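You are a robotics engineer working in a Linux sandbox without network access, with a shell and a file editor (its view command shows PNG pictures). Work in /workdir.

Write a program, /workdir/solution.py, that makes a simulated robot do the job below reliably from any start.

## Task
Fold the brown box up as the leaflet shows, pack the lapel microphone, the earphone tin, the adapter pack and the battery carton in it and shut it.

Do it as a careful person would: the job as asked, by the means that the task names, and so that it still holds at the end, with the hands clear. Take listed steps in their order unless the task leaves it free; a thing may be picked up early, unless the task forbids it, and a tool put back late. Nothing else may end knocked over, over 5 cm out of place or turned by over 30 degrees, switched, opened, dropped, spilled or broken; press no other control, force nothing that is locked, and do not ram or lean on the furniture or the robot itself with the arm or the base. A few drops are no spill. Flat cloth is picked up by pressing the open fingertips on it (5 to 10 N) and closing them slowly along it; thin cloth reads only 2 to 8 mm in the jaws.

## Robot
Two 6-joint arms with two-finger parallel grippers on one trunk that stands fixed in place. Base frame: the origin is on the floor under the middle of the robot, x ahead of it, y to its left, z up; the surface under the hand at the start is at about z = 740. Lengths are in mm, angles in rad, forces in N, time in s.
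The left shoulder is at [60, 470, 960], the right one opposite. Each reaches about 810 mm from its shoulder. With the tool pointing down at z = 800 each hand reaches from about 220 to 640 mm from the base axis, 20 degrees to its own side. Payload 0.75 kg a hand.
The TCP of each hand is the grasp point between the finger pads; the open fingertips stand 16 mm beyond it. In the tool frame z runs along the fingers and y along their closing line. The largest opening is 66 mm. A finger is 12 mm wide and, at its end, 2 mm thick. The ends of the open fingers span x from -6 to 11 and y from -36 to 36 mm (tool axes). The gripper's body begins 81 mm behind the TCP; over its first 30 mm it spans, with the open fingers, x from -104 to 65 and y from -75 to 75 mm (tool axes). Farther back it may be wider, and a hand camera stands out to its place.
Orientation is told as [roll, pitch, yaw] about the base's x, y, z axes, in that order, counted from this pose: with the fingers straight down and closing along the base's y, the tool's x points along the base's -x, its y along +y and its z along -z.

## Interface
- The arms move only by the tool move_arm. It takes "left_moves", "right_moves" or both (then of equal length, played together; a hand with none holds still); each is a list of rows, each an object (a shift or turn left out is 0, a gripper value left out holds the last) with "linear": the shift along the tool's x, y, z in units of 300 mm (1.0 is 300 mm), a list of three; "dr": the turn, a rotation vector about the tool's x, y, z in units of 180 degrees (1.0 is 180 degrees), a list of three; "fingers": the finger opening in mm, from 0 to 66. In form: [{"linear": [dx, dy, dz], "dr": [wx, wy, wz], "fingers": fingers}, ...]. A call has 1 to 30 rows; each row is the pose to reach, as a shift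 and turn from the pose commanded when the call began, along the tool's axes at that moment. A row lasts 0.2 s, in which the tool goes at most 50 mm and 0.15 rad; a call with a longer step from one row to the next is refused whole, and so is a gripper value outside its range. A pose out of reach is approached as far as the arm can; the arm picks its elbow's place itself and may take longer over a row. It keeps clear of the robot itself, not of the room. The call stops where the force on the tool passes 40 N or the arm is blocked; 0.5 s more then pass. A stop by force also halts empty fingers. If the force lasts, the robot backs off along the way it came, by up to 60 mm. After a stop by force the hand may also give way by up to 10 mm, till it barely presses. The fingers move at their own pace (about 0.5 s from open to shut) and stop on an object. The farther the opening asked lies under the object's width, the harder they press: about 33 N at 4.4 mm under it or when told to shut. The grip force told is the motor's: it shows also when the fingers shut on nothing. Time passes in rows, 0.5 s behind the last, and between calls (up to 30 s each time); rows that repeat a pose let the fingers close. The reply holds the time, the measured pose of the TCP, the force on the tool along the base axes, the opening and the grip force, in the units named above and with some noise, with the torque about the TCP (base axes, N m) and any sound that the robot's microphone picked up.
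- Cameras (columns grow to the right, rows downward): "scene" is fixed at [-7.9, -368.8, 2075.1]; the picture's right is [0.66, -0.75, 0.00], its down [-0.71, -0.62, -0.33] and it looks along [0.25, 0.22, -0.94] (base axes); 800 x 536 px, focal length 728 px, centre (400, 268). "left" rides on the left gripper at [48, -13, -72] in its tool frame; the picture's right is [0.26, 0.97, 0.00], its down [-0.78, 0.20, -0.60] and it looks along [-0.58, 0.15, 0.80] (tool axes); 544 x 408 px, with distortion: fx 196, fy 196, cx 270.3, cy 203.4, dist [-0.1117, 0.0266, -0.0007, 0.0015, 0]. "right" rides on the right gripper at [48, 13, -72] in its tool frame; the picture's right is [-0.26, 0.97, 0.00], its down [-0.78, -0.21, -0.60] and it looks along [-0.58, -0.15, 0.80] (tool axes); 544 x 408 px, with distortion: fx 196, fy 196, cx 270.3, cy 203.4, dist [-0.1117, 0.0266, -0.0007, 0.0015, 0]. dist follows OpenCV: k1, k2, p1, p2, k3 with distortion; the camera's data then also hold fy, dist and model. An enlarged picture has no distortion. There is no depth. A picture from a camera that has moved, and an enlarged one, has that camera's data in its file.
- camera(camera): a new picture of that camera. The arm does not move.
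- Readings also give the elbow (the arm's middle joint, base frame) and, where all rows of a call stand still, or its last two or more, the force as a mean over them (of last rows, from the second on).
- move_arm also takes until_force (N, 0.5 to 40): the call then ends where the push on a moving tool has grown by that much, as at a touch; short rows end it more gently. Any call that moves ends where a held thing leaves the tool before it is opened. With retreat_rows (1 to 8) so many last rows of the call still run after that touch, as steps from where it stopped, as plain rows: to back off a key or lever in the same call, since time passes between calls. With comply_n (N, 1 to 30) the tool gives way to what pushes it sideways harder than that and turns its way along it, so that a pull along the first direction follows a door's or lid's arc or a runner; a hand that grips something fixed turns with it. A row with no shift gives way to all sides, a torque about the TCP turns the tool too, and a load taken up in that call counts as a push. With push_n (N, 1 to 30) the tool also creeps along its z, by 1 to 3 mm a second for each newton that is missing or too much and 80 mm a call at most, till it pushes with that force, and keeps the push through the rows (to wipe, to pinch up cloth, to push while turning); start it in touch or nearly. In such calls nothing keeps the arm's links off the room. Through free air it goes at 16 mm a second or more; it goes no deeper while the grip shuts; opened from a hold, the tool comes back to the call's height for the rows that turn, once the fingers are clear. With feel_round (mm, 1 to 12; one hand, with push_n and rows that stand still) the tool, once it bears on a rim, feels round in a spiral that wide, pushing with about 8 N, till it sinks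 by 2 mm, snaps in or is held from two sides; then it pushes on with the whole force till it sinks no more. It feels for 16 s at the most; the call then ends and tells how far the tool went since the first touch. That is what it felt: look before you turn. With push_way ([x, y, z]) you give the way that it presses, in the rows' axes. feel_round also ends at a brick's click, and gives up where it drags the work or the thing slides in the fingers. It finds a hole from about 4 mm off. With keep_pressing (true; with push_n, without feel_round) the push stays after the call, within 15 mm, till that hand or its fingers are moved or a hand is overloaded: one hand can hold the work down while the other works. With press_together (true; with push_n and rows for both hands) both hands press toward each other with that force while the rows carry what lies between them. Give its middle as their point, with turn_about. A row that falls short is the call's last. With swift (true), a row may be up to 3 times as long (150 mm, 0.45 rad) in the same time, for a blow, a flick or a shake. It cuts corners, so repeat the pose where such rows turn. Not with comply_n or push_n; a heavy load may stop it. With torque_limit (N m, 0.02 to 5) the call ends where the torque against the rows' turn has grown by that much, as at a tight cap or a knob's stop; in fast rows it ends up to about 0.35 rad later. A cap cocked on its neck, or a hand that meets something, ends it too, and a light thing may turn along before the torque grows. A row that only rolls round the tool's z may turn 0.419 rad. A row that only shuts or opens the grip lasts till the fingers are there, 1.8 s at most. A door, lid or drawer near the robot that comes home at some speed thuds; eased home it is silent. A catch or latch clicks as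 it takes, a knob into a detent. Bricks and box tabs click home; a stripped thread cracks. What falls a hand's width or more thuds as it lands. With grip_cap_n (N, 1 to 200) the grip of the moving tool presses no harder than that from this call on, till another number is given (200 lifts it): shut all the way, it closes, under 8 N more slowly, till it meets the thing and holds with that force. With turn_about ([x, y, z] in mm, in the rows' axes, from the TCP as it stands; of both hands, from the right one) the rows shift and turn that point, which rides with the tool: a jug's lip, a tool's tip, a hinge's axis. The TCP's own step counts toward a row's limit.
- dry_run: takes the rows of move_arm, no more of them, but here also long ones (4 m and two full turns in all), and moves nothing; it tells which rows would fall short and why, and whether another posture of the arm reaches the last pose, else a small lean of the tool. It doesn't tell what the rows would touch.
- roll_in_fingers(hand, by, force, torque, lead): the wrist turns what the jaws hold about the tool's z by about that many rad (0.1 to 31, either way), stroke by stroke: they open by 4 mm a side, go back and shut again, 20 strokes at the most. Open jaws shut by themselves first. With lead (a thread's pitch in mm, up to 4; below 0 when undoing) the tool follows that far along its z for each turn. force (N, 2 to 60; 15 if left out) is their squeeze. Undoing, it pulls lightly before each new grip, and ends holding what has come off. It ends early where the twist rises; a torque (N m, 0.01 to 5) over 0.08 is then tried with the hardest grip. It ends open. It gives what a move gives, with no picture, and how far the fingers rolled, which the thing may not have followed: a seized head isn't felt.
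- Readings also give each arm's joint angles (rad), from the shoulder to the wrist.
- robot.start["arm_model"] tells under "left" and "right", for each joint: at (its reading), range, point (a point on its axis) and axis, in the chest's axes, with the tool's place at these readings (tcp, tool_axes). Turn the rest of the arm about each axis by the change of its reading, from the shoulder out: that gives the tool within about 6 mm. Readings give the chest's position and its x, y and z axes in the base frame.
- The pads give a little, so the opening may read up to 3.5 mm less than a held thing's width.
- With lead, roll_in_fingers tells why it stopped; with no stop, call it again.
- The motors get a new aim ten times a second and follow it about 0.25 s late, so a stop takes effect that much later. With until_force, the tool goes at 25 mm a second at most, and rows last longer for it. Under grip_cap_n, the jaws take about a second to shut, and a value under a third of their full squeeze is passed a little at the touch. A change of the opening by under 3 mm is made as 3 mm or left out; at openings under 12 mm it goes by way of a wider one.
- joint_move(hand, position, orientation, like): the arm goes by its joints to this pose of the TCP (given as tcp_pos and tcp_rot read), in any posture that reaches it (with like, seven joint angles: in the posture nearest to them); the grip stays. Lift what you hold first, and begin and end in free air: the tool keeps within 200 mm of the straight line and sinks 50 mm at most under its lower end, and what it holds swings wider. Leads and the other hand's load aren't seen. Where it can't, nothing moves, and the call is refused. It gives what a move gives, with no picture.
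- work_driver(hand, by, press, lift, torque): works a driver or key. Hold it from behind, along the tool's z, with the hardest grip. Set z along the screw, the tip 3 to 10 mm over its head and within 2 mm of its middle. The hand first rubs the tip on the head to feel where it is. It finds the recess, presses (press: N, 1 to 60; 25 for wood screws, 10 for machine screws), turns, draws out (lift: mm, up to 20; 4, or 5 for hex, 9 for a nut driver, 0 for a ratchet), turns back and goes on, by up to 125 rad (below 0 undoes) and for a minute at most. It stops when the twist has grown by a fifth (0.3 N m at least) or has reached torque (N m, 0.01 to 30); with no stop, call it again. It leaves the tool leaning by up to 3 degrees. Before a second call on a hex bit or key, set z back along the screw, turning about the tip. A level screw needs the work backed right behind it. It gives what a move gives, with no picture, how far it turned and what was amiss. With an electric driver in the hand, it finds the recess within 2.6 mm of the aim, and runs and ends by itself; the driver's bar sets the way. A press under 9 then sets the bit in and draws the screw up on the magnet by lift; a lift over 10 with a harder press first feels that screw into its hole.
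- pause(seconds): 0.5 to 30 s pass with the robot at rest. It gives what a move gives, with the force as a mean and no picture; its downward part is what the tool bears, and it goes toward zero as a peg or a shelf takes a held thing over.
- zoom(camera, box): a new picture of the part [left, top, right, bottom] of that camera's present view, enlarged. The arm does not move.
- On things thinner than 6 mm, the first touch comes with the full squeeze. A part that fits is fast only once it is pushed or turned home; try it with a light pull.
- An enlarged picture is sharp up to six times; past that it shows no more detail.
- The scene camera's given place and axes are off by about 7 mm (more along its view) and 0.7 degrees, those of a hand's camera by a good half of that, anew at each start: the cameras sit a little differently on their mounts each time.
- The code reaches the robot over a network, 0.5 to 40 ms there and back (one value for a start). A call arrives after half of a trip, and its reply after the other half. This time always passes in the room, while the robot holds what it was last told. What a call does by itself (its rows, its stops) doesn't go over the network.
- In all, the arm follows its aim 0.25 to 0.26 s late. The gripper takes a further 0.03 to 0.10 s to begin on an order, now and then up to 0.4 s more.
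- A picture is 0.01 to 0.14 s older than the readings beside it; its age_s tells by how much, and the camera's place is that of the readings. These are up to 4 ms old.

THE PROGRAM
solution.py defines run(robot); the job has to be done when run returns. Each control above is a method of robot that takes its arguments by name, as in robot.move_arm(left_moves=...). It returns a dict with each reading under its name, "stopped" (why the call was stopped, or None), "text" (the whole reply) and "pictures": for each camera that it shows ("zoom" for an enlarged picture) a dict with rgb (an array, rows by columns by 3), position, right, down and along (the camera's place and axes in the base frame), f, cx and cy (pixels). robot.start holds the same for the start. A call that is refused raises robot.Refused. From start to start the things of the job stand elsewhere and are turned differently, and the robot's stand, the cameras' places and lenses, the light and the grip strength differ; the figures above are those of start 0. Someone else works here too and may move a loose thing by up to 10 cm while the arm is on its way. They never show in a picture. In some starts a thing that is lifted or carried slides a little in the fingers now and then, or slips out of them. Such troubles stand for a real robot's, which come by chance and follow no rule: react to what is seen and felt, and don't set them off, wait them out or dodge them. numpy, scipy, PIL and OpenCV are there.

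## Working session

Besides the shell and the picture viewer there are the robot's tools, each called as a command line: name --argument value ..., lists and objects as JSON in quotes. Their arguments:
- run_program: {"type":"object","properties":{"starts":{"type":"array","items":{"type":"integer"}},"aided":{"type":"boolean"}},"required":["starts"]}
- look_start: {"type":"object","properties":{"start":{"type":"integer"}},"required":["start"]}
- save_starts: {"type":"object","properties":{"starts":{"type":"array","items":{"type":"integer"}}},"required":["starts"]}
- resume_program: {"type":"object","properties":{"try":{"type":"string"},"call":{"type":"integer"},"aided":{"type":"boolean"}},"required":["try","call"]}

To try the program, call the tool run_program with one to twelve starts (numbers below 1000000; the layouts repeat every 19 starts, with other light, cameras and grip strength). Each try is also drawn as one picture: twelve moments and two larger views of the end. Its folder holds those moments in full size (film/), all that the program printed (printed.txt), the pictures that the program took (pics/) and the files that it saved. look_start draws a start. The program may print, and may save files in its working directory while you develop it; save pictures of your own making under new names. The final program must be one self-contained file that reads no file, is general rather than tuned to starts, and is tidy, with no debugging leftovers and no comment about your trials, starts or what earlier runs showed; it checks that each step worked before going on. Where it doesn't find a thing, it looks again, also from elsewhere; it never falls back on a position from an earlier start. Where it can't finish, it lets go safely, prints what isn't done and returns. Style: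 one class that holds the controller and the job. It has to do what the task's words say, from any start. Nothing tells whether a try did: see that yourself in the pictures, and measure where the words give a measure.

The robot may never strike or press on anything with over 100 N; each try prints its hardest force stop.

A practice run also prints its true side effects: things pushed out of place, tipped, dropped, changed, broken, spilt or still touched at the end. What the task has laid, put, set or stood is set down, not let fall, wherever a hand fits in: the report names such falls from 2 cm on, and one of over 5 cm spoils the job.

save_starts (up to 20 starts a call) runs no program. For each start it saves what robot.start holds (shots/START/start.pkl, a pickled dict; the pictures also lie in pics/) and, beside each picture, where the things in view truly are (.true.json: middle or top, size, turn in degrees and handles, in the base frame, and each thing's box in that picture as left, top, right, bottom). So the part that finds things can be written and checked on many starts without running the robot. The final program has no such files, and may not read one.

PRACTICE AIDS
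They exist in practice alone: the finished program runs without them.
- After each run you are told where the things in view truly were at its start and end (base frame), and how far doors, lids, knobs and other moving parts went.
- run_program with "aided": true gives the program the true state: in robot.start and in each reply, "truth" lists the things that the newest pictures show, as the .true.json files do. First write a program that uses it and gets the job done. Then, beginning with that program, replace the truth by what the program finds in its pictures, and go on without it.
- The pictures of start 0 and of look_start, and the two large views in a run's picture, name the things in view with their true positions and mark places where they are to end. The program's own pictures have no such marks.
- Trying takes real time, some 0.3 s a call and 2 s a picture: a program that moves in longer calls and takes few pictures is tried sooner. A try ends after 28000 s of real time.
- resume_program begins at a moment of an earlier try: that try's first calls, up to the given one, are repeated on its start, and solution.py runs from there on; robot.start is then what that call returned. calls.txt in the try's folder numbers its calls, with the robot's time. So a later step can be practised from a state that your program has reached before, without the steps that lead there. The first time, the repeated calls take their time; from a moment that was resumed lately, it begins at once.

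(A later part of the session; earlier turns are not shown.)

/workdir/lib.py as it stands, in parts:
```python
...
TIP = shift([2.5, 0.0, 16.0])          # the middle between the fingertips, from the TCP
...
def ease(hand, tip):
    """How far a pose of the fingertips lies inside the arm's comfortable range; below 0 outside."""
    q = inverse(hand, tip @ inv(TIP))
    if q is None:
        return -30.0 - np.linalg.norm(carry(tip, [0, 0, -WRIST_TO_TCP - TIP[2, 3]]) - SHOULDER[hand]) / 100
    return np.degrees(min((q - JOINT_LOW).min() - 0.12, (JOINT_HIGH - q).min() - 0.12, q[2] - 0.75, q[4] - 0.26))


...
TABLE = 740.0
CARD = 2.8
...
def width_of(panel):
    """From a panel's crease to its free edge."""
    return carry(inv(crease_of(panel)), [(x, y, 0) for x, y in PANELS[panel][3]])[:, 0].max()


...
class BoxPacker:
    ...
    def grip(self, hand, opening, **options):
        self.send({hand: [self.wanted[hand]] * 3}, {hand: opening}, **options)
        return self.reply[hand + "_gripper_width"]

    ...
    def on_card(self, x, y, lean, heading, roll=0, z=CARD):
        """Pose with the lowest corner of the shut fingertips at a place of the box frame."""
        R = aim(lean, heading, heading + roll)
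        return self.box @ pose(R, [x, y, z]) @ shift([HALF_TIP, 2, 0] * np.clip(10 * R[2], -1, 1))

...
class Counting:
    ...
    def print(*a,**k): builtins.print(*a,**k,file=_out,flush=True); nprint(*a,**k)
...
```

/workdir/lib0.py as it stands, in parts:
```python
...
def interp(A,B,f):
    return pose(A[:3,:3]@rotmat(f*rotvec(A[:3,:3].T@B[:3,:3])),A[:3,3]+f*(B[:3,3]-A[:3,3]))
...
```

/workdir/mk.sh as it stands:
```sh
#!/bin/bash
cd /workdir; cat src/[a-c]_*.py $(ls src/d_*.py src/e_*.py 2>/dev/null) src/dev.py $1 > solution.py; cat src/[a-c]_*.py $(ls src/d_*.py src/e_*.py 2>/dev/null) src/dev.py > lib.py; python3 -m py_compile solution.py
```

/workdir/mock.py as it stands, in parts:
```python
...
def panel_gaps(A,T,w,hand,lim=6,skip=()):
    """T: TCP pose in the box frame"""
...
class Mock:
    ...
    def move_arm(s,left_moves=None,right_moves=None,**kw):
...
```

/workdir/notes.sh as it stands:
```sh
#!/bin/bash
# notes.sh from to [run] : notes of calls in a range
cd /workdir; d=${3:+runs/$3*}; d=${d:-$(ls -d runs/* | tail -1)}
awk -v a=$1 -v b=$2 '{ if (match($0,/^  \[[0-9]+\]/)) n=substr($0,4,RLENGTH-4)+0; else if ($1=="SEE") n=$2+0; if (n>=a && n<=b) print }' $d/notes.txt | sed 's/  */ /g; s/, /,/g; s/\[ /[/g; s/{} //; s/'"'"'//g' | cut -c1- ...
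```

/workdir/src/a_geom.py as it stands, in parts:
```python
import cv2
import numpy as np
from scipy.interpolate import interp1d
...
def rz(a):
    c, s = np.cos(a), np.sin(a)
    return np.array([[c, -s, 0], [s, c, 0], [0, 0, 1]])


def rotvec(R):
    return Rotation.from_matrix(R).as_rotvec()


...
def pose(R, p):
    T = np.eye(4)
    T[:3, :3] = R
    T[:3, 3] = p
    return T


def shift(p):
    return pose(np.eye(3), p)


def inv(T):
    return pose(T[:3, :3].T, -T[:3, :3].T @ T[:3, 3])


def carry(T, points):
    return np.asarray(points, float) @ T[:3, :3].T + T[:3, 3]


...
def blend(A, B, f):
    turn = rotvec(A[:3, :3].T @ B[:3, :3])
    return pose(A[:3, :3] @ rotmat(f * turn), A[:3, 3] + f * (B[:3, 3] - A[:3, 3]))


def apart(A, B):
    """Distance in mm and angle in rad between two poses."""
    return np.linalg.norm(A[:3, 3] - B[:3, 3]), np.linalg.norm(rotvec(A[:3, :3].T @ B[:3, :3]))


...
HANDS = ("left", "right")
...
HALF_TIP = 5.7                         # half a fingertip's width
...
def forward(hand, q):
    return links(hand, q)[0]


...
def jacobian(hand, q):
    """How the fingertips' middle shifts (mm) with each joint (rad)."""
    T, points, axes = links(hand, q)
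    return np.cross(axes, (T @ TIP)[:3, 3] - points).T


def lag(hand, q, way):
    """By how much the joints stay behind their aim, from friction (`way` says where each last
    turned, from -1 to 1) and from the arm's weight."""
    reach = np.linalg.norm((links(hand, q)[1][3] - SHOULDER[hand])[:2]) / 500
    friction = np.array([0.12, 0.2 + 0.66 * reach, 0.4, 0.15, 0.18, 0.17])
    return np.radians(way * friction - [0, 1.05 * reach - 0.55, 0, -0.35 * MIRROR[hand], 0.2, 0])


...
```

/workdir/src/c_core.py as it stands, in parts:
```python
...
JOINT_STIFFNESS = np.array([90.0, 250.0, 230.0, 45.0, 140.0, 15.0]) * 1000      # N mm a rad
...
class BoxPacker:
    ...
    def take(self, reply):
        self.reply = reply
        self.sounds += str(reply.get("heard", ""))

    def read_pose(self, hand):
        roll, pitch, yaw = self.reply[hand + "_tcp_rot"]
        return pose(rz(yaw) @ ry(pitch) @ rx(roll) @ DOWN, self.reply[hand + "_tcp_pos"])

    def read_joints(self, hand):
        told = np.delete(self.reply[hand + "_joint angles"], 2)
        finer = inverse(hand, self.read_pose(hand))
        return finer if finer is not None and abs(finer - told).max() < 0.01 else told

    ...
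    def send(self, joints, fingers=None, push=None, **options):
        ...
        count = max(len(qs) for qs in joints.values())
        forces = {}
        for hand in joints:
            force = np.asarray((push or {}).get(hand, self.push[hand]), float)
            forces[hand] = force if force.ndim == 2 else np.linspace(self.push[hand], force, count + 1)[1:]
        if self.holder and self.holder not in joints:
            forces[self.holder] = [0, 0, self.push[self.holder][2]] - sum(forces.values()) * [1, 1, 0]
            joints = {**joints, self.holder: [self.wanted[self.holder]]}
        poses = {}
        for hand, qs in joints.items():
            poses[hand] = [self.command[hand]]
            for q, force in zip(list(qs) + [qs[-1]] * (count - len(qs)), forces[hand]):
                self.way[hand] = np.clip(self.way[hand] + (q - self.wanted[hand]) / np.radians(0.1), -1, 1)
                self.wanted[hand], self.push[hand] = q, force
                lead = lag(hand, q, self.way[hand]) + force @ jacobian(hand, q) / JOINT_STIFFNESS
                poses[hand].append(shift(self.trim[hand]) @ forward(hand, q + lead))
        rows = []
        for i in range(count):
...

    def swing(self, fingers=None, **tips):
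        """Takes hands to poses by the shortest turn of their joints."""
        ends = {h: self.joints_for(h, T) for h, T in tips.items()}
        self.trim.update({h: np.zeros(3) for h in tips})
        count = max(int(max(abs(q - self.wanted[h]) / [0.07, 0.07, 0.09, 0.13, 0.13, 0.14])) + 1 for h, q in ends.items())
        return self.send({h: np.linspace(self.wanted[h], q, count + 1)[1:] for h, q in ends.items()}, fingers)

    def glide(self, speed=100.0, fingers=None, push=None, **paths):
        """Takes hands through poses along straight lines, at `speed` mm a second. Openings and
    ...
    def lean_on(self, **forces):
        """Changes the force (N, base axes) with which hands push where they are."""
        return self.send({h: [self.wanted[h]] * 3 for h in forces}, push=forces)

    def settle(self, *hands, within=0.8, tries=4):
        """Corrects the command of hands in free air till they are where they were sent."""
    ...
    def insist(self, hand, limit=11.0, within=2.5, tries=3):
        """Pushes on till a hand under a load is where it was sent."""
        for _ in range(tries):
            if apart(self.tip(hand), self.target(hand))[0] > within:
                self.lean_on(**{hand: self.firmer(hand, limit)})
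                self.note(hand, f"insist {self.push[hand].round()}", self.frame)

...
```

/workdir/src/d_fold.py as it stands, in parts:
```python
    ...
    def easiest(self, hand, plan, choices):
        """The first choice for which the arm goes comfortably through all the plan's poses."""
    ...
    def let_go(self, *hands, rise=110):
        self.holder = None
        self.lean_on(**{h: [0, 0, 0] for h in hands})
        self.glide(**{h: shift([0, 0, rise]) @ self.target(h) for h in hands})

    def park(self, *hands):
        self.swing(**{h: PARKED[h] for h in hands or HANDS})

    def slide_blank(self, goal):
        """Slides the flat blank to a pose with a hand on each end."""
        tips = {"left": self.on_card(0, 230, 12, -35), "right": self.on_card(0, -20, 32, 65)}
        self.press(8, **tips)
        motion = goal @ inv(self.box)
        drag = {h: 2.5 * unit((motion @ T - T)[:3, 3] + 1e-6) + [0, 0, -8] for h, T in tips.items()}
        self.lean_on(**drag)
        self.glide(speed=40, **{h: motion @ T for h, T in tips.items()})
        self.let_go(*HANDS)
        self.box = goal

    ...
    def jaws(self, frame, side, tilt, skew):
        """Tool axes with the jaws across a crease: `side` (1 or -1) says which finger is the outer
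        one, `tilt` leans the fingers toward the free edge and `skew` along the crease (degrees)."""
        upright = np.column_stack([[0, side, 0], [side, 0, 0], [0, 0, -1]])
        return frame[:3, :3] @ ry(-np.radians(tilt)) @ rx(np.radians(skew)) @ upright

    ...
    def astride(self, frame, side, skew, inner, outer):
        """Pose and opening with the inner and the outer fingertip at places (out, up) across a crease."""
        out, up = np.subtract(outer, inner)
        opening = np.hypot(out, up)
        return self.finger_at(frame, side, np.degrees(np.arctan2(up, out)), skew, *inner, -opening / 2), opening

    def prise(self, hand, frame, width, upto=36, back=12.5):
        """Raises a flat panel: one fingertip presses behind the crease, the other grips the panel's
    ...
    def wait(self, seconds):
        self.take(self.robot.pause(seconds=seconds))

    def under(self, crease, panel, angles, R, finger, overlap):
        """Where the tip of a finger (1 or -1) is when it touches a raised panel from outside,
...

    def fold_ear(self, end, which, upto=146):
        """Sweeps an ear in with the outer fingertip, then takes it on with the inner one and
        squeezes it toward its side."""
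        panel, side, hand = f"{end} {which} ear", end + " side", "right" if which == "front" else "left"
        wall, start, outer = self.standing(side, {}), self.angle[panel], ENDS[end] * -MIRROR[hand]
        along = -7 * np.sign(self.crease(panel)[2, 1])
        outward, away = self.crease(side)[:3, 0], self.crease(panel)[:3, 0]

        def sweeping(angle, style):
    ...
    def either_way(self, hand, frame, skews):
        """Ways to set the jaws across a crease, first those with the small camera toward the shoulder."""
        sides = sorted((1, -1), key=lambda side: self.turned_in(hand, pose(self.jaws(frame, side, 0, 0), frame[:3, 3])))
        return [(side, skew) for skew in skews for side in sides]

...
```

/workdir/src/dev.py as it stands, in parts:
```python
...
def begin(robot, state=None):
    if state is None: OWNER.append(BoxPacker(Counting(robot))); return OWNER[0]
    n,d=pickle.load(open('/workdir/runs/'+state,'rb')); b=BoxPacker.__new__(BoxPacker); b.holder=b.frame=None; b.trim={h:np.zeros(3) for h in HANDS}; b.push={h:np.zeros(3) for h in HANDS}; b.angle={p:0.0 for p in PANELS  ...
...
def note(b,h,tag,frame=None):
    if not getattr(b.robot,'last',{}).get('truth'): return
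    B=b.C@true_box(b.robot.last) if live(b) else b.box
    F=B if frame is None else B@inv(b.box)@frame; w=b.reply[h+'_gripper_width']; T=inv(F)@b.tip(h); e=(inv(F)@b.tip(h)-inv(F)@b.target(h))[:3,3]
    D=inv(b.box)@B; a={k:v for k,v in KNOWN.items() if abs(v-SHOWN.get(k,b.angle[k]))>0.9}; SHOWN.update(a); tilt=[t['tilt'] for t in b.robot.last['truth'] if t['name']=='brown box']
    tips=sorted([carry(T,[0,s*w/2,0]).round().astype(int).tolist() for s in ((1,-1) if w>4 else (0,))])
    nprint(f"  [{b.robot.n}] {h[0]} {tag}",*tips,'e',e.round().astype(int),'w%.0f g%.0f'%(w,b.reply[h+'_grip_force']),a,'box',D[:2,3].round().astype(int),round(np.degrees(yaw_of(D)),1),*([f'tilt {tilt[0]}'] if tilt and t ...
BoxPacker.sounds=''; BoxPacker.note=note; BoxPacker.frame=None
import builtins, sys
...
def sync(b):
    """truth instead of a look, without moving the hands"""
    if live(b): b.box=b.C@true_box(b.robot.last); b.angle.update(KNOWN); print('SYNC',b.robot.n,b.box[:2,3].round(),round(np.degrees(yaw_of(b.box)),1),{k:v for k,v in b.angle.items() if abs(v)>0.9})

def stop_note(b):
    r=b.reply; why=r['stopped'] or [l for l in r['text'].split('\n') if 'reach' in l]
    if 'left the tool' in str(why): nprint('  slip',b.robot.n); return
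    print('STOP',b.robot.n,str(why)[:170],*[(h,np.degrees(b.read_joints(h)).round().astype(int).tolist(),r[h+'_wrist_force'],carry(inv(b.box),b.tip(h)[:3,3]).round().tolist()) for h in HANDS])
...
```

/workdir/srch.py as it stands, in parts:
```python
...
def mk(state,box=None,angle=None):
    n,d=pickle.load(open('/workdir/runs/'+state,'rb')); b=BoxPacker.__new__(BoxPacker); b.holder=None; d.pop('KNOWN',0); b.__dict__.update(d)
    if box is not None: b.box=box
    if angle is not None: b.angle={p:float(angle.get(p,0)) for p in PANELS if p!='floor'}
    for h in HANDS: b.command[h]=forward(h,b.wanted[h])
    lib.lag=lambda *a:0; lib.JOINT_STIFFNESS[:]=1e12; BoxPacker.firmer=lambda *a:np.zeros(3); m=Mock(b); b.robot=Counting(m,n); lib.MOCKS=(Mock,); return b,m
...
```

```bash
cd /workdir; python3 - <<'EOF'
s=open('src/c_core.py').read()
a=s.index("        poses = {}\n        for hand, qs in joints.items():"); b=s.index("    def swing(")
s=s[:a]+'''        rows = [{} for _ in range(count)]
        for hand, qs in joints.items():
            openings = np.broadcast_to((fingers or {}).get(hand), count)
            for row, q, force, opening in zip(rows, list(qs) + [qs[-1]] * count, forces[hand], openings):
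                self.way[hand] = np.clip(self.way[hand] + (q - self.wanted[hand]) / np.radians(0.1), -1, 1)
                self.wanted[hand], self.push[hand] = q, force
                lead = lag(hand, q, self.way[hand]) + force @ jacobian(hand, q) / JOINT_STIFFNESS
                row[hand] = (shift(self.trim[hand]) @ forward(hand, q + lead), opening)
        return self.play(rows, options)

    def play(self, rows, options):
        """Plays rows that give a pose and an opening for each moving hand. Card that slides out of
        the jaws stops a call as a lost load does; the rows then go on."""
        while rows:
            steps, last = [], self.command
            for i, row in enumerate(rows):
                parts = int(max(max(np.divide(apart(last[h], T), (49, 0.145))) for h, (T, _) in row.items())) + 1
                steps += [(i + (k + 1) // parts, {h: (blend(last[h], T, (k + 1) / parts), opening) for h, (T, opening) in row.items()})
                          for k in range(parts)]
                last = {h: T for h, (T, _) in row.items()}
            steps, call = steps[:20], {h + "_moves": [] for h in rows[0]}
            for _, row in steps:
                for hand, (T, opening) in row.items():
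                    step = inv(self.command[hand]) @ T
                    call[hand + "_moves"].append({"linear": (step[:3, 3] / 300).tolist(), "dr": (rotvec(step[:3, :3]) / np.pi).tolist(),
                                                  **({} if opening is None else {"fingers": float(opening)})})
            self.take(self.robot.move_arm(**call, **options))
            stop = self.reply["stopped"] or ("out of reach" if "out of reach" in self.reply["text"] else "")
            if not stop:
                self.command = {**self.command, **{h: T for h, (T, _) in steps[-1][1].items()}}
                rows = rows[steps[-1][0]:]
                continue
            self.stop_note()
            self.command = {h: self.read_pose(h) for h in HANDS}
            if "left the tool" in stop and not self.carrying:
                rows = rows[steps[int(re.search(r"row (\\d+)", stop).group(1)) - 1][0]:] or rows[-1:]
                continue
            for hand in set(HANDS) - {self.holder}:
                self.wanted[hand] = self.read_joints(hand)
                self.push[hand], self.trim[hand], self.way[hand] = np.zeros(3), np.zeros(3), np.zeros(6)
            return False
        return True

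'''+s[b:]
s=s.replace("        self.holder = None\n        self.sounds","        self.holder = None\n        self.carrying = False\n        self.sounds")
open('src/c_core.py','w').write(s)
s=open('src/a_geom.py').read()
s=s.replace("import cv2\n","import re\n\nimport cv2\n",1)
open('src/a_geom.py','w').write(s)
s=open('src/dev.py').read()
s=s.replace("BoxPacker.sounds='';","BoxPacker.sounds=''; BoxPacker.carrying=False;")
open('src/dev.py','w').write(s)
s=open('src/d_fold.py').read()
a=s.index("    def fold_ear")
s=s[:a]+'''    def fold_over(self, hand, panel, along, upto):
        """Takes a prised panel well over with the outer finger while the inner one pins the card behind its crease."""
        crease, width, start = self.crease(panel, along), width_of(panel), self.angle[panel]
        back, gap = 60 - width * np.cos(np.radians(start)), width * np.sin(np.radians(start)) - CARD / 2

        def gripping(angle, style):
            """The hand's pose and opening."""
            side, skew = style
            overlap, tilt = np.interp(angle, [start, 70, 105], [gap - 1, max(gap - 1, 13), 18]), 0
            for _ in range(5):
                R = self.jaws(crease, side, tilt, skew)
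                out, _, up = carry(inv(crease), self.under(crease, panel, {panel: angle}, R, side, overlap))
                up -= HALF_TIP * abs(R[2, 0])
                behind = max(back, 1.6 * (up - CARD / 2) - out, 22 - out)
                tilt = np.degrees(np.arctan2(up - CARD / 2, out + behind))
            return self.astride(crease, side, skew, (-behind, CARD / 2), (out - np.interp(angle, [50, 80], [1.5, 0]), up))

        angles = [start, start + 6, *np.arange(upto, start + 12, -12)[::-1]]
        style = self.easiest(hand, lambda k: [gripping(a, k)[0] for a in angles], self.either_way(hand, crease, (0, 10, -10, 20, -20, 30, -30)))
        poses, openings = zip(*[gripping(a, style) for a in angles])
        first = self.astride(crease, *style, (-back, CARD / 2), (66 - back, CARD / 2))[0]
        self.swing(fingers={hand: 66}, **{hand: shift([0, 0, 70]) @ first})
        self.glide(**{hand: shift([0, 0, 4]) @ first})
        self.settle(hand)
        self.glide(speed=15, **{hand: first})
        self.lean_on(**{hand: [0, 0, -12]})
        self.note(hand, "down", crease)
        for a, T, opening in zip(angles, poses, openings):
            self.glide(40, {hand: [opening]}, {hand: [0, 0, np.interp(a, [90, 115], [-12, -6])]}, **{hand: T})
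            self.note(hand, f"{a:.0f} {opening:.0f}", crease)
        self.insist(hand, 20, 2.0)
        self.wait(8)
        self.note(hand, "held", crease)
        self.glide(speed=40, fingers={hand: 66}, push={hand: [0, 0, 0]}, **{hand: [shift([0, 0, 25]) @ poses[-1], shift([0, 0, 70]) @ first]})
        self.note(hand, "off", crease)

'''+s[a:]
open('src/d_fold.py','w').write(s)
EOF
cat > e13.py <<'EOF'
def run(robot):
    b=begin(robot,'037_start14/state_296.pkl')
    b.slide_blank(pose(rz(0),[430,-50,TABLE])); b.park(); b.see('B')
    for panel,along in (('near wing',-15),('far wing',15),('flap',0)):
        b.prise('left',b.crease(panel,along),width_of(panel),upto=42,back=18); b.angle[panel]=19; sync(b)
        b.fold_over('left',panel,along,152); b.angle[panel]=90; sync(b)
    b.park(); b.see('wings')
EOF
./mk.sh e13.py; python3 mock.py e13.py
```

```text
RESUME 037_start14 296
  easiest left (-1, 0, 0) 21.3
  easiest left (-1, 0) 14.2
  easiest left (1, 0, 0) 6.2
  easiest left (1, 0) 9.1
  easiest left (1, 0, 0) 20.3
  easiest left (1, 0) 13.4
MOCK {'left lim': (13.4, 74), 'right q5': (16.0, 6), 'right lim': (11.4, 5), 'r front wall/cam': (-3.8, 3), 'r wall top/cam': (-3.7, 3), 'r inner wall/cam': (-1.2, 3), 'r near front ear/cam': (-1.5, 3)}
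```

```bash
cd /workdir; sed -i 's/self.on_card(0, -20, 32, 65)/self.on_card(0, 45, 33, 80)/; s/self.on_card(0, 230, 12, -35)/self.on_card(0, 270, 12, -35)/' src/d_fold.py; ./mk.sh e13.py; python3 mock.py e13.py | tail -1
```

```text
MOCK {}Traceback (most recent call last):
  File "/workdir/mock.py", line 105, in <module>
    try: ns['run'](None)
         ~~~~~~~~~^^^^^^
  File "<string>", line 3, in run
  File "/workdir/lib.py", line 665, in slide_blank
    self.press(8, **tips)
    ~~~~~~~~~~^^^^^^^^^^^
  File "/workdir/lib.py", line 644, in press
    self.swing(fingers={h: 0 for h in tips}, **{h: shift([0, 0, 110]) @ T for h, T in tips.items()})
    ~~~~~~~~~~^^^^^^^^^^^^^^^^^^^^^^^^^^^^^^^^^^^^^^^^^^^^^^^^^^^^^^^^^^^^^^^^^^^^^^^^^^^^^^^^^^^^^^
  File "/workdir/lib.py", line 482, in swing
    ends = {h: self.joints_for(h, T) for h, T in tips.items()}
               ~~~~~~~~~~~~~~~^^^^^^
  File "/workdir/lib.py", line 420, in joints_for
    raise GiveUp(f"the {hand} hand can't reach {tip[:3, 3].round()}")
lib.GiveUp: the right hand can't reach [433. 140. 856.]
```

resume_program --try "037_start14" --call 296 --aided true

```text
start 14: the program crashed; ended at 546 s after 0 calls; force stops 1, the hardest at 42 N; side effects: none; picture: runs/038_start14/film.png
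truly, at the start (base frame, mm): brown box middle [427.0, 28.0, 741.0], turned -6.0 degrees; lapel microphone middle [560.0, -266.0, 754.0], turned -80.0 degrees; brown box inside top [427.0, 30.0, 743.0], turned -6.0 degrees; earphone tin middle [480.0, -276.0, 754.0], turned -83.0 degrees; adapter pack middle [405.0, -284.0, 754.0], turned -86.0 degrees; battery carton middle [339.0, -292.0, 753.0], turned -79.0 degrees; goods tray middle [453.0, -279.0, 745.0], turned -83.0 degrees; brown box left side middle [307.0, 42.0, 741.0], turned to 0.0 degrees (shut 90.0, open 0.0); brown box left front ear middle [294.0, -75.0, 741.0], turned to -0.0 degrees (shut 90.0, open 0.0); brown box front wall middle [414.0, -87.0, 741.0], turned to -0.0 degrees (shut 90.0, open 0.0); brown box inner wall middle [408.0, -142.0, 741.0], turned to 0.0 degrees (shut 90.0, open 0.0); brown box wall top middle [411.0, -115.0, 741.0], turned to -0.0 degrees (shut 90.0, open 0.0); brown box left back ear middle [320.0, 157.0, 741.0], turned to 0.0 degrees (shut 90.0, open 0.0); brown box back wall middle [440.0, 144.0, 741.0], turned to -0.0 degrees (shut 90.0, open 0.0); brown box right side middle [548.0, 14.0, 741.0], turned to 0.0 degrees (shut 90.0, open 0.0); brown box right front ear middle [534.0, -102.0, 741.0], turned to -0.0 degrees (shut 90.0, open 0.0)
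truly, at the end (base frame, mm): brown box middle [438.0, 91.0, 741.0], turned 4.0 degrees; lapel microphone middle [560.0, -266.0, 754.0], turned -80.0 degrees; brown box inside top [437.0, 93.0, 743.0], turned 4.0 degrees; earphone tin middle [480.0, -276.0, 754.0], turned -83.0 degrees; adapter pack middle [405.0, -284.0, 754.0], turned -86.0 degrees; battery carton middle [339.0, -292.0, 753.0], turned -79.0 degrees; brown box lid flap middle [415.0, 424.0, 742.0], turned to 0.3 degrees (shut 90.0, open 0.0); brown box left lid wing middle [311.0, 314.0, 742.0], turned to 0.5 degrees (shut 90.0, open 0.0); brown box lid middle [422.0, 318.0, 742.0], turned to -0.2 degrees (shut 90.0, open 0.0); goods tray middle [453.0, -279.0, 745.0], turned -83.0 degrees; brown box right lid wing middle [533.0, 329.0, 742.0], turned to 0.3 degrees (shut 90.0, open 0.0); brown box left back ear middle [363.0, 176.0, 766.0], turned to 86.8 degrees (shut 90.0, open 0.0); brown box back wall middle [430.0, 207.0, 742.0], turned to 0.2 degrees (shut 90.0, open 0.0)
truly, parts that move: brown box left side turns from 90 (shut) to 0 (open) degrees: 0 at the start, 0 to 90.3 on the way, 89.9 at the end; brown box left front ear turns from 90 (shut) to 0 (open) degrees: -0 at the start, -0 to 104.1 on the way, 89.6 at the end; brown box front wall turns from 90 (shut) to 0 (open) degrees: -0 at the start, -0 to 91.4 on the way, 89.5 at the end; brown box inner wall turns from 90 (shut) to 0 (open) degrees: 0 at the start, 0 to 109.4 on the way, 98.8 at the end; brown box wall top turns from 90 (shut) to 0 (open) degrees: -0 at the start, -0 to 98 on the way, 80.3 at the end; brown box left back ear turns from 90 (shut) to 0 (open) degrees: 0 at the start, 0 to 87 on the way, 86.8 at the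 end; brown box back wall turns from 90 (shut) to 0 (open) degrees: -0 at the start, -0 to 0.3 on the way, 0.2 at the end; brown box right side turns from 90 (shut) to 0 (open) degrees: 0 at the start, 0 to 90.1 on the way, 90 at the end
Traceback (most recent call last):
  File "solution.py", line 1053, in run
    b.slide_blank(pose(rz(0),[430,-50,TABLE])); b.park(); b.see('B')
    ~~~~~~~~~~~~~^^^^^^^^^^^^^^^^^^^^^^^^^^^^^
  File "solution.py", line 665, in slide_blank
    self.press(8, **tips)
    ~~~~~~~~~~^^^^^^^^^^^
  File "solution.py", line 644, in press
    self.swing(fingers={h: 0 for h in tips}, **{h: shift([0, 0, 110]) @ T for h, T in tips.items()})
    ~~~~~~~~~~^^^^^^^^^^^^^^^^^^^^^^^^^^^^^^^^^^^^^^^^^^^^^^^^^^^^^^^^^^^^^^^^^^^^^^^^^^^^^^^^^^^^^^
  File "solution.py", line 482, in swing
    ends = {h: self.joints_for(h, T) for h, T in tips.items()}
               ~~~~~~~~~~~~~~~^^^^^^
  File "solution.py", line 420, in joints_for
    raise GiveUp(f"the {hand} hand can't reach {tip[:3, 3].round()}")
<run_path>.GiveUp: the right hand can't reach [433. 140. 856.]
```

```bash
cd /workdir; ./notes.sh 0 500 | cut -c1-150
```

```text
(no output)
```

```bash
cd /workdir; cat > an12.py <<'EOF'
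from srch import *
A={'near side':90,'far side':90,'front wall':90,'wall top':80,'inner wall':99,'near front ear':90,'far front ear':90,'near back ear':87,'far back ear':87}
b,m=mk('037_start14/state_296.pkl',None,A)
res=[]
for x in (-40,0):
 for y in (-55,-40,-25,-10):
  for lean in (15,22,28,35):
   for head in (30,50,70,85):
    for roll in (0,90,-90,180):
     es=[]
     for bx,by in ((430,90),(463,90),(380,90),(430,-60)):
        b.box=pose(rz(0),[bx,by,740]); T=b.on_card(x,y,lean,head,roll); es+=[ease('right',T),ease('right',shift([0,0,80])@T)]
     if min(es)<-2: continue
     g=panel_gaps(A,inv(b.box)@T@inv(TIP),0,'right',lim=25); g=min([v for k,v in g.items() if not k.startswith('floor/f')] or [25])
     res.append((round(min(g,20)+min(min(es),5)),(x,y,lean,head,roll),round(min(es)),g))
for r in sorted(res,reverse=True)[:12]: print(r)
EOF
python3 an12.py
```

```text
(16, (-40, -10, 28, 85, 180), 0, 16.3)
(13, (-40, -10, 35, 85, 180), 3, 10.0)
(12, (-40, -25, 22, 85, 180), -1, 12.9)
(10, (-40, -10, 28, 70, 180), 0, 10.0)
(9, (0, -10, 35, 70, 180), 1, 8.2)
(9, (-40, -25, 28, 85, 180), 3, 5.4)
(9, (-40, -25, 22, 70, 0), 1, 8.2)
(8, (-40, -10, 28, 85, 90), 0, 7.7)
(8, (-40, -10, 28, 85, -90), 0, 7.8)
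(8, (-40, -25, 28, 85, 0), 3, 5.5)
(8, (-40, -25, 22, 85, 90), 0, 7.8)
(8, (-40, -25, 22, 70, 180), -1, 8.9)
```

```bash
cd /workdir; sed -i 's/self.on_card(0, 45, 33, 80)/self.on_card(-40, -10, 29, 85, 180)/; s/self.on_card(0, 270, 12, -35)/self.on_card(0, 250, 12, -35)/' src/d_fold.py; ./mk.sh e13.py; python3 mock.py e13.py | tail -1
```

```text
MOCK {'left lim': (13.4, 74), 'right lim': (11.2, 5)}
```

resume_program --try "037_start14" --call 296 --aided true

```text
start 14: the program crashed; ended at 640 s after 52 calls; force stops 0; side effects: none; picture: runs/039_start14/film.png
truly, at the start (base frame, mm): brown box middle [427.0, 28.0, 741.0], turned -6.0 degrees; lapel microphone middle [560.0, -266.0, 754.0], turned -80.0 degrees; brown box inside top [427.0, 30.0, 743.0], turned -6.0 degrees; earphone tin middle [480.0, -276.0, 754.0], turned -83.0 degrees; adapter pack middle [405.0, -284.0, 754.0], turned -86.0 degrees; battery carton middle [339.0, -292.0, 753.0], turned -79.0 degrees; goods tray middle [453.0, -279.0, 745.0], turned -83.0 degrees; brown box left side middle [307.0, 42.0, 741.0], turned to 0.0 degrees (shut 90.0, open 0.0); brown box left front ear middle [294.0, -75.0, 741.0], turned to -0.0 degrees (shut 90.0, open 0.0); brown box front wall middle [414.0, -87.0, 741.0], turned to -0.0 degrees (shut 90.0, open 0.0); brown box inner wall middle [408.0, -142.0, 741.0], turned to 0.0 degrees (shut 90.0, open 0.0); brown box wall top middle [411.0, -115.0, 741.0], turned to -0.0 degrees (shut 90.0, open 0.0); brown box left back ear middle [320.0, 157.0, 741.0], turned to 0.0 degrees (shut 90.0, open 0.0); brown box back wall middle [440.0, 144.0, 741.0], turned to -0.0 degrees (shut 90.0, open 0.0); brown box right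 side middle [548.0, 14.0, 741.0], turned to 0.0 degrees (shut 90.0, open 0.0); brown box right front ear middle [534.0, -102.0, 741.0], turned to -0.0 degrees (shut 90.0, open 0.0)
truly, at the end (base frame, mm): brown box middle [473.0, -50.0, 742.0], turned -8.0 degrees; lapel microphone middle [560.0, -266.0, 754.0], turned -80.0 degrees; brown box inside top [473.0, -48.0, 743.0], turned -8.0 degrees; earphone tin middle [480.0, -276.0, 754.0], turned -83.0 degrees; adapter pack middle [405.0, -284.0, 754.0], turned -86.0 degrees; battery carton middle [339.0, -292.0, 753.0], turned -79.0 degrees; brown box right lid wing middle [613.0, 164.0, 742.0], turned to 0.5 degrees (shut 90.0, open 0.0); brown box lid middle [503.0, 175.0, 741.0], turned to 0.2 degrees (shut 90.0, open 0.0); brown box lid flap middle [517.0, 281.0, 742.0], turned to 0.3 degrees (shut 90.0, open 0.0); brown box right back ear middle [553.0, 30.0, 766.0], turned to 86.9 degrees (shut 90.0, open 0.0); brown box back wall middle [488.0, 65.0, 742.0], turned to -0.3 degrees (shut 90.0, open 0.0); leaflet middle [758.0, 13.0, 873.0], turned -95.0 degrees; brown box left lid wing middle [395.0, 193.0, 749.0], turned to 24.0 degrees (shut 90.0, open 0.0); brown box left back ear middle [416.0, 48.0, 766.0], turned to 86.5 degrees (shut 90.0, open 0.0); brown box right side middle [568.0, -63.0, 766.0], turned to 90.0 degrees (shut 90.0, open 0.0); brown box left side middle [377.0, -37.0, 766.0], turned to 89.8 degrees (shut 90.0, open 0.0)
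truly, parts that move: brown box left side turns from 90 (shut) to 0 (open) degrees: 0 at the start, 0 to 89.9 on the way, 89.8 at the end; brown box left front ear turns from 90 (shut) to 0 (open) degrees: -0 at the start, -0 to -0 on the way, -0 at the end; brown box front wall turns from 90 (shut) to 0 (open) degrees: -0 at the start, -0 to 89.5 on the way, 89.5 at the end; brown box inner wall turns from 90 (shut) to 0 (open) degrees: 0 at the start, 0 to 98.8 on the way, 98.7 at the end; brown box wall top turns from 90 (shut) to 0 (open) degrees: -0 at the start, -0 to 80.4 on the way, 80.4 at the end; brown box left back ear turns from 90 (shut) to 0 (open) degrees: 0 at the start, 0 to 86.8 on the way, 86.5 at the end; brown box back wall turns from 90 (shut) to 0 (open) degrees: -0 at the start, -0.3 to 0.2 on the way, -0.3 at the end; brown box right side turns from 90 (shut) to 0 (open) degrees: 0 at the start, 0 to 90 on the way, 90 at the end
Traceback (most recent call last):
  File "solution.py", line 1055, in run
    b.prise('left',b.crease(panel,along),width_of(panel),upto=42,back=18); b.angle[panel]=19; sync(b)
    ~~~~~~~^^^^^^^^^^^^^^^^^^^^^^^^^^^^^^^^^^^^^^^^^^^^^^^^^^^^^^^^^^^^^^
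  File "solution.py", line 709, in prise
    self.glide(fingers={hand: 66}, **{hand: [shift([0, 0, 50]) @ start, shift([0, 0, 9]) @ start]})
    ~~~~~~~~~~^^^^^^^^^^^^^^^^^^^^^^^^^^^^^^^^^^^^^^^^^^^^^^^^^^^^^^^^^^^^^^^^^^^^^^^^^^^^^^^^^^^^^
  File "solution.py", line 497, in glide
    joints[h] += [self.joints_for(h, blend(p[i], p[i + 1], (k + 1) / count)) for k in range(count)]
                  ~~~~~~~~~~~~~~~^^^^^^^^^^^^^^^^^^^^^^^^^^^^^^^^^^^^^^^^^^^
  File "solution.py", line 420, in joints_for
    raise GiveUp(f"the {hand} hand can't reach {tip[:3, 3].round()}")
<run_path>.GiveUp: the left hand can't reach [609. 170. 781.]
```

```bash
cd /workdir; ./notes.sh 0 500 | cut -c1-150
```

```text
SEE 307 B [435. -36.] -0.9 {front wall: 89.5,wall top: 80.4,inner wall: 98.7,near side: 89.8,near front ear: 89.6,near back ear: 86.6,far side: 90.0,f
 easiest left (-1,0,0) 20.5
 [317] l shut [-18,-1,1] [41,-2,-2] e [0 0 -1] w59 g12 box [-1 0] 0.4
 [318] l 42 [-17,-1,1] [31,-2,26] e [3 -1 0] w54 g10 {near wing: 43.8} box [-1 0] 0.4
 [320] l open [-16,-2,2] [36,-2,29] e [3 1 2] w59 g0 {near wing: 21.4} box [3 -2] 0.4
SYNC 321 [438. -38.] -0.6 {front wall: 89.5,wall top: 80.4,inner wall: 98.7,near side: 89.8,near front ear: 89.6,near back ear: 86.6,near wing: 21.4,f
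 easiest left (-1,0) 13.8
 [329] l down [-24,3,1] [42,2,0] e [-3 2 -1] w66 g0 box [0 0] 0.0
 [330] l 21 58 [-24,2,1] [38,1,0] e [1 2 -1] w61 g10 box [-1 0] 0.1
 [331] l 27 57 [-23,2,1] [37,1,4] e [1 2 -1] w61 g8 {near wing: 27.8} box [-1 0] 0.1
 [332] l 44 54 [-23,2,1] [32,1,15] e [1 1 0] w56 g4 {near wing: 45.8} box [-1 0] 0.1
 [333] l 56 52 [-23,2,1] [27,1,21] e [0 1 0] w53 g3 {near wing: 57.9} box [-1 0] 0.1
 [334] l 68 49 [-17,1,1] [29,1,26] e [4 1 1] w53 g8 {near wing: 49.1} box [1 -1] -0.4
 [335] l 80 46 [-14,1,1] [28,1,28] e [7 2 1] w50 g7 {near wing: 52.5} box [1 -1] -0.5
 [336] l 92 45 [-13,1,1] [28,1,28] e [11 3 1] w48 g9 box [5 -3] -0.5
 [337] l 104 41 [0,0,1] [34,1,23] e [7 4 0] w40 g0 {near wing: 40.4} box [16 -8] -2.6
 [338] l 116 38 [0,0,1] [34,1,23] e [7 5 0] w40 g0 box [23 -9] -2.7
 [339] l 128 34 [2,0,2] [33,1,22] e [5 4 2] w37 g11 {near wing: 39.0} box [28 -9] -2.6
 [340] l 140 28 [4,0,3] [33,1,22] e [7 5 4] w35 g19 box [29 -9] -2.6
 [341] l 152 24 [9,1,6] [36,1,19] e [3 5 6] w30 g13 {near wing: 33.8} box [43 -8] -1.8
 [342] l insist [2. -0. -12.] [-214,-63,19] [-212,-36,6] e [5 -3 6] w30 g13 box [44 -8] -1.7
 [343] l insist [5. 0. -17.] [-214,-63,19] [-212,-36,6] e [5 -3 5] w30 g13 box [44 -8] -1.6
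 [344] l insist [6. 0. -19.] [-214,-63,18] [-212,-36,6] e [5 -3 5] w30 g13 box [44 -8] -1.6
 [345] l held [9,0,6] [36,1,18] e [1 5 5] w30 g12 box [44 -8] -1.8
 [346] l off [42,3,72] [107,11,72] e [0 0 1] w66 g0 {near wing: 24.0} box [32 -12] -7.3
SYNC 346 [470. -51.] -7.9 {front wall: 89.5,wall top: 80.4,inner wall: 98.7,near side: 89.8,near front ear: 89.6,near back ear: 86.5,near wing: 24.0,f
 easiest left (-1,-40,-40) -14.0
```

```bash
cd /workdir; python3 - <<'EOF'
s=open('src/d_fold.py').read()
s=s.replace("overlap, tilt = np.interp(angle, [start, 70, 105], [gap - 1, max(gap - 1, 13), 18]), 0","overlap, tilt = np.interp(angle, [start, 75, 110], [gap - 1, 0.85 * (gap - 1), 16]), 0")
s=s.replace("return self.astride(crease, side, skew, (-behind, CARD / 2), (out - np.interp(angle, [50, 80], [1.5, 0]), up))",
"""T, opening = self.astride(crease, side, skew, (-behind, CARD / 2), (out, up))
            return T, opening - np.interp(angle, [90, 115], [6, 0])""")
s=s.replace("""        self.lean_on(**{hand: [0, 0, -12]})
        self.note(hand, "down", crease)""","""        self.lean_on(**{hand: [0, 0, -15]})
        self.grip(hand, openings[0], grip_cap_n=10)
        self.note(hand, "down", crease)""")
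s=s.replace("np.interp(a, [90, 115], [-12, -6])","np.interp(a, [100, 125], [-15, -8])")
s=s.replace("""        self.insist(hand, 20, 2.0)
        self.wait(8)""","""        self.grip(hand, openings[-1], grip_cap_n=200)
        self.insist(hand, 20, 2.0)
        self.wait(8)""")
open('src/d_fold.py','w').write(s)
EOF
cat > e13.py <<'EOF'
def run(robot):
    b=begin(robot,'039_start14/state_307.pkl')
    for panel,along in (('near wing',-15),('flap',0),('far wing',15)):
        b.prise('left',b.crease(panel,along),width_of(panel),upto=42,back=18); b.angle[panel]=20; sync(b)
        b.fold_over('left',panel,along,152); b.angle[panel]=90; sync(b)
    b.park(); b.see('wings')
EOF
sed -i "s/if abs(v)>0.9})/if abs(v)>0.9 and ('wing' in k or k in ('flap','lid','back wall') or b.angle['front wall']<85)})/" src/dev.py
./mk.sh e13.py; python3 mock.py e13.py | tail -1
```

```text
MOCK {'left lim': (13.0, 110)}
```

resume_program --try "039_start14" --call 307 --aided true

```text
start 14: the program crashed; ended at 710 s after 76 calls; force stops 0; side effects: none; picture: runs/040_start14/film.png
truly, at the start (base frame, mm): brown box middle [427.0, 28.0, 741.0], turned -6.0 degrees; lapel microphone middle [560.0, -266.0, 754.0], turned -80.0 degrees; brown box inside top [427.0, 30.0, 743.0], turned -6.0 degrees; earphone tin middle [480.0, -276.0, 754.0], turned -83.0 degrees; adapter pack middle [405.0, -284.0, 754.0], turned -86.0 degrees; battery carton middle [339.0, -292.0, 753.0], turned -79.0 degrees; goods tray middle [453.0, -279.0, 745.0], turned -83.0 degrees; brown box left side middle [307.0, 42.0, 741.0], turned to 0.0 degrees (shut 90.0, open 0.0); brown box left front ear middle [294.0, -75.0, 741.0], turned to -0.0 degrees (shut 90.0, open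 0.0); brown box front wall middle [414.0, -87.0, 741.0], turned to -0.0 degrees (shut 90.0, open 0.0); brown box inner wall middle [408.0, -142.0, 741.0], turned to 0.0 degrees (shut 90.0, open 0.0); brown box wall top middle [411.0, -115.0, 741.0], turned to -0.0 degrees (shut 90.0, open 0.0); brown box left back ear middle [320.0, 157.0, 741.0], turned to 0.0 degrees (shut 90.0, open 0.0); brown box back wall middle [440.0, 144.0, 741.0], turned to -0.0 degrees (shut 90.0, open 0.0); brown box right side middle [548.0, 14.0, 741.0], turned to 0.0 degrees (shut 90.0, open 0.0); brown box right front ear middle [534.0, -102.0, 741.0], turned to -0.0 degrees (shut 90.0, open 0.0)
truly, at the end (base frame, mm): brown box middle [477.0, -100.0, 742.0], turned -4.0 degrees; lapel microphone middle [560.0, -266.0, 754.0], turned -80.0 degrees; brown box inside top [478.0, -98.0, 743.0], turned -4.0 degrees; earphone tin middle [480.0, -276.0, 754.0], turned -83.0 degrees; adapter pack middle [405.0, -284.0, 754.0], turned -86.0 degrees; battery carton middle [339.0, -292.0, 753.0], turned -79.0 degrees; brown box right lid wing middle [606.0, 121.0, 742.0], turned to 0.4 degrees (shut 90.0, open 0.0); brown box lid middle [495.0, 127.0, 741.0], turned to 0.1 degrees (shut 90.0, open 0.0); brown box lid flap middle [503.0, 230.0, 751.0], turned to 28.2 degrees (shut 90.0, open 0.0); brown box right back ear middle [553.0, -16.0, 766.0], turned to 86.8 degrees (shut 90.0, open 0.0); brown box back wall middle [486.0, 16.0, 742.0], turned to -0.1 degrees (shut 90.0, open 0.0); leaflet middle [758.0, 13.0, 873.0], turned -95.0 degrees; brown box left lid wing middle [387.0, 138.0, 752.0], turned to 32.1 degrees (shut 90.0, open 0.0); brown box left back ear middle [415.0, -5.0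, 766.0], turned to 86.4 degrees (shut 90.0, open 0.0); brown box right side middle [574.0, -107.0, 766.0], turned to 90.0 degrees (shut 90.0, open 0.0); brown box left side middle [381.0, -93.0, 766.0], turned to 89.7 degrees (shut 90.0, open 0.0)
truly, parts that move: brown box left side turns from 90 (shut) to 0 (open) degrees: 0 at the start, 0 to 89.9 on the way, 89.7 at the end; brown box left front ear turns from 90 (shut) to 0 (open) degrees: -0 at the start, -0 to -0 on the way, -0 at the end; brown box front wall turns from 90 (shut) to 0 (open) degrees: -0 at the start, -0 to 89.5 on the way, 89.5 at the end; brown box inner wall turns from 90 (shut) to 0 (open) degrees: 0 at the start, 0 to 98.8 on the way, 98.6 at the end; brown box wall top turns from 90 (shut) to 0 (open) degrees: -0 at the start, -0 to 80.4 on the way, 80.4 at the end; brown box left back ear turns from 90 (shut) to 0 (open) degrees: 0 at the start, 0 to 86.8 on the way, 86.4 at the end; brown box back wall turns from 90 (shut) to 0 (open) degrees: -0 at the start, -0.3 to 0.2 on the way, -0.1 at the end; brown box right side turns from 90 (shut) to 0 (open) degrees: 0 at the start, 0 to 90 on the way, 90 at the end
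Traceback (most recent call last):
  File "solution.py", line 1057, in run
    b.prise('left',b.crease(panel,along),width_of(panel),upto=42,back=18); b.angle[panel]=20; sync(b)
    ~~~~~~~^^^^^^^^^^^^^^^^^^^^^^^^^^^^^^^^^^^^^^^^^^^^^^^^^^^^^^^^^^^^^^
  File "solution.py", line 709, in prise
    self.glide(fingers={hand: 66}, **{hand: [shift([0, 0, 50]) @ start, shift([0, 0, 9]) @ start]})
    ~~~~~~~~~~^^^^^^^^^^^^^^^^^^^^^^^^^^^^^^^^^^^^^^^^^^^^^^^^^^^^^^^^^^^^^^^^^^^^^^^^^^^^^^^^^^^^^
  File "solution.py", line 497, in glide
    joints[h] += [self.joints_for(h, blend(p[i], p[i + 1], (k + 1) / count)) for k in range(count)]
                  ~~~~~~~~~~~~~~~^^^^^^^^^^^^^^^^^^^^^^^^^^^^^^^^^^^^^^^^^^^
  File "solution.py", line 420, in joints_for
    raise GiveUp(f"the {hand} hand can't reach {tip[:3, 3].round()}")
<run_path>.GiveUp: the left hand can't reach [601. 127. 768.]
```

```bash
cd /workdir; ./notes.sh 0 500 | cut -c1-120
```

```text
 easiest left (-1,0,0) 20.5
 [314] l shut [-18,1,1] [41,0,-2] e [1 1 -1] w59 g10 box [-3 0] 0.2
 [315] l 42 [-17,0,1] [31,-1,26] e [4 0 -1] w54 g10 {near wing: 43.2} box [-2 0] 0.4
 [317] l open [-17,0,2] [36,-1,30] e [2 3 2] w59 g0 {near wing: 21.2} box [2 -3] 0.2
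SYNC 318 [437. -39.] -0.8 {near wing: 21.2}
 easiest left (-1,0) 13.4
 [327] l down [-19,-1,1] [38,-2,0] e [-2 -1 -1] w57 g10 box [0 0] -0.0
 [328] l 21 53 [-20,-1,1] [38,-2,0] e [1 -1 -1] w57 g10 box [0 0] -0.0
 [329] l 27 53 [-19,-2,1] [37,-2,4] e [1 -2 -1] w56 g8 {near wing: 28.0} box [0 0] -0.0
 [330] l 44 50 [-20,-2,1] [32,-2,15] e [1 -2 -1] w53 g7 {near wing: 45.9} box [0 0] -0.0
 [331] l 56 48 [-20,-2,1] [27,-2,20] e [1 -2 -1] w51 g6 {near wing: 58.0} box [0 0] -0.0
 [332] l 68 45 [-19,-2,1] [22,-3,24] e [1 -2 -1] w47 g5 {near wing: 69.3} box [0 0] -0.0
 [333] l 80 46 [-19,-2,1] [25,-3,29] e [9 -2 0] w52 g10 {near wing: 59.5} box [1 -1] 0.1
 [334] l 92 45 [-19,-2,1] [24,-3,29] e [11 1 1] w52 g10 box [6 -4] -0.1
 [335] l 104 43 [-18,-2,1] [24,-3,29] e [13 3 2] w51 g9 box [9 -6] -0.4
 [336] l 116 41 [-19,-2,1] [24,-3,29] e [14 5 3] w51 g9 box [14 -8] -0.4
 [337] l 128 37 [-18,-2,1] [25,-3,29] e [12 6 4] w51 g9 box [20 -10] -0.4
 [338] l 140 30 [-18,-2,1] [25,-3,29] e [13 7 6] w51 g9 box [20 -10] -0.4
 [339] l 152 25 [3,-3,2] [36,-2,19] e [3 5 3] w38 g10 {near wing: 35.6} box [35 -13] -3.1
 [341] l insist [2. -0. -14.] [-217,-62,20] [-215,-35,6] e [5 -3 6] w30 g13 {near wing: 37.2} box [38 -13] -3.1
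 [342] l insist [5. -0. -19.] [-217,-61,20] [-215,-35,6] e [5 -3 6] w30 g13 box [38 -13] -3.1
 [343] l insist [5. -0. -19.] [-217,-61,20] [-215,-34,6] e [5 -3 6] w30 g13 box [38 -13] -3.1
 [344] l held [8,-3,6] [35,-2,20] e [2 5 6] w30 g12 box [38 -13] -3.1
 [345] l off [40,-1,70] [106,4,70] e [1 0 -2] w66 g0 {near wing: 32.1} box [43 -10] -4.2
SYNC 345 [480. -50.] -5.0 {near wing: 32.1}
 easiest left (1,0,0) 10.9
 [355] l shut [-19,-1,0] [41,-1,-3] e [-3 -1 -2] w60 g10 box [0 1] 0.0
 [356] l 42 [-11,-1,1] [33,-1,24] e [4 -1 -1] w49 g10 {flap: 40.2} box [0 0] 0.0
 [358] l open [-8,1,2] [32,1,23] e [1 -1 -1] w45 g0 {flap: 15.5} box [1 -5] -0.2
SYNC 359 [480. -55.] -5.2 {flap: 15.5,near wing: 32.1}
 easiest left (1,0) 2.4
 [364] l down [-20,1,0] [40,1,-1] e [-3 1 -2] w60 g10 box [0 0] 0.0
 [365] l 16 53 [-20,1,0] [40,1,-1] e [1 1 -2] w60 g10 box [0 0] 0.0
 [366] l 22 53 [-20,1,0] [40,1,4] e [0 1 -2] w60 g8 {flap: 22.2} box [0 0] 0.0
 [367] l 32 52 [-20,1,0] [37,1,11] e [0 1 -1] w58 g9 {flap: 33.7} box [0 0] 0.0
 [368] l 44 50 [-20,1,1] [33,0,19] e [0 1 -1] w56 g9 {flap: 46.2} box [0 0] 0.0
 [369] l 56 48 [-17,0,1] [28,0,24] e [2 0 -1] w51 g8 {flap: 57.0} box [0 0] 0.0
 [370] l 68 49 [-17,0,1] [29,0,30] e [8 0 0] w55 g0 {flap: 39.7} box [0 0] 0.0
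 [371] l 80 52 [-18,0,1] [23,0,27] e [13 0 -3] w48 g0 {flap: 28.2} box [0 0] -0.0
 [372] l 92 48 [-17,0,1] [23,0,27] e [18 -1 -1] w48 g0 box [1 -2] -0.0
 [373] l 104 45 [-18,0,1] [17,1,24] e [19 -2 -2] w42 g0 box [2 -2] -0.0
 [374] l 116 42 [-18,0,1] [18,1,24] e [20 -5 0] w42 g0 box [5 -7] -0.2
 [375] l 128 37 [-18,0,1] [13,1,21] e [17 -6 0] w36 g0 box [5 -10] -0.2
 [376] l 140 30 [-18,0,1] [7,1,17] e [16 -6 0] w30 g0 box [5 -11] -0.3
 [377] l 152 25 [-18,0,1] [4,0,13] e [10 -6 0] w25 g0 box [4 -16] -0.3
 [379] l insist [-3. -2. -7.] [-259,137,13] [-237,134,2] e [-5 4 0] w25 g0 box [2 -20] -0.2
 [380] l insist [-4. -2. -6.] [-259,137,13] [-237,134,2] e [1 -1 0] w25 g0 box [-1 -27] -0.1
 [381] l held [-18,0,2] [5,0,13] e [-8 4 0] w26 g0 box [-4 -34] 0.1
 [382] l off [27,-6,69] [93,-6,70] e [1 -1 -2] w66 g0 box [-2 -46] 0.5
SYNC 382 [474. -101.] -4.7 {flap: 28.2,near wing: 32.1}
 easiest left (-1,-40,-40) -11.3
```

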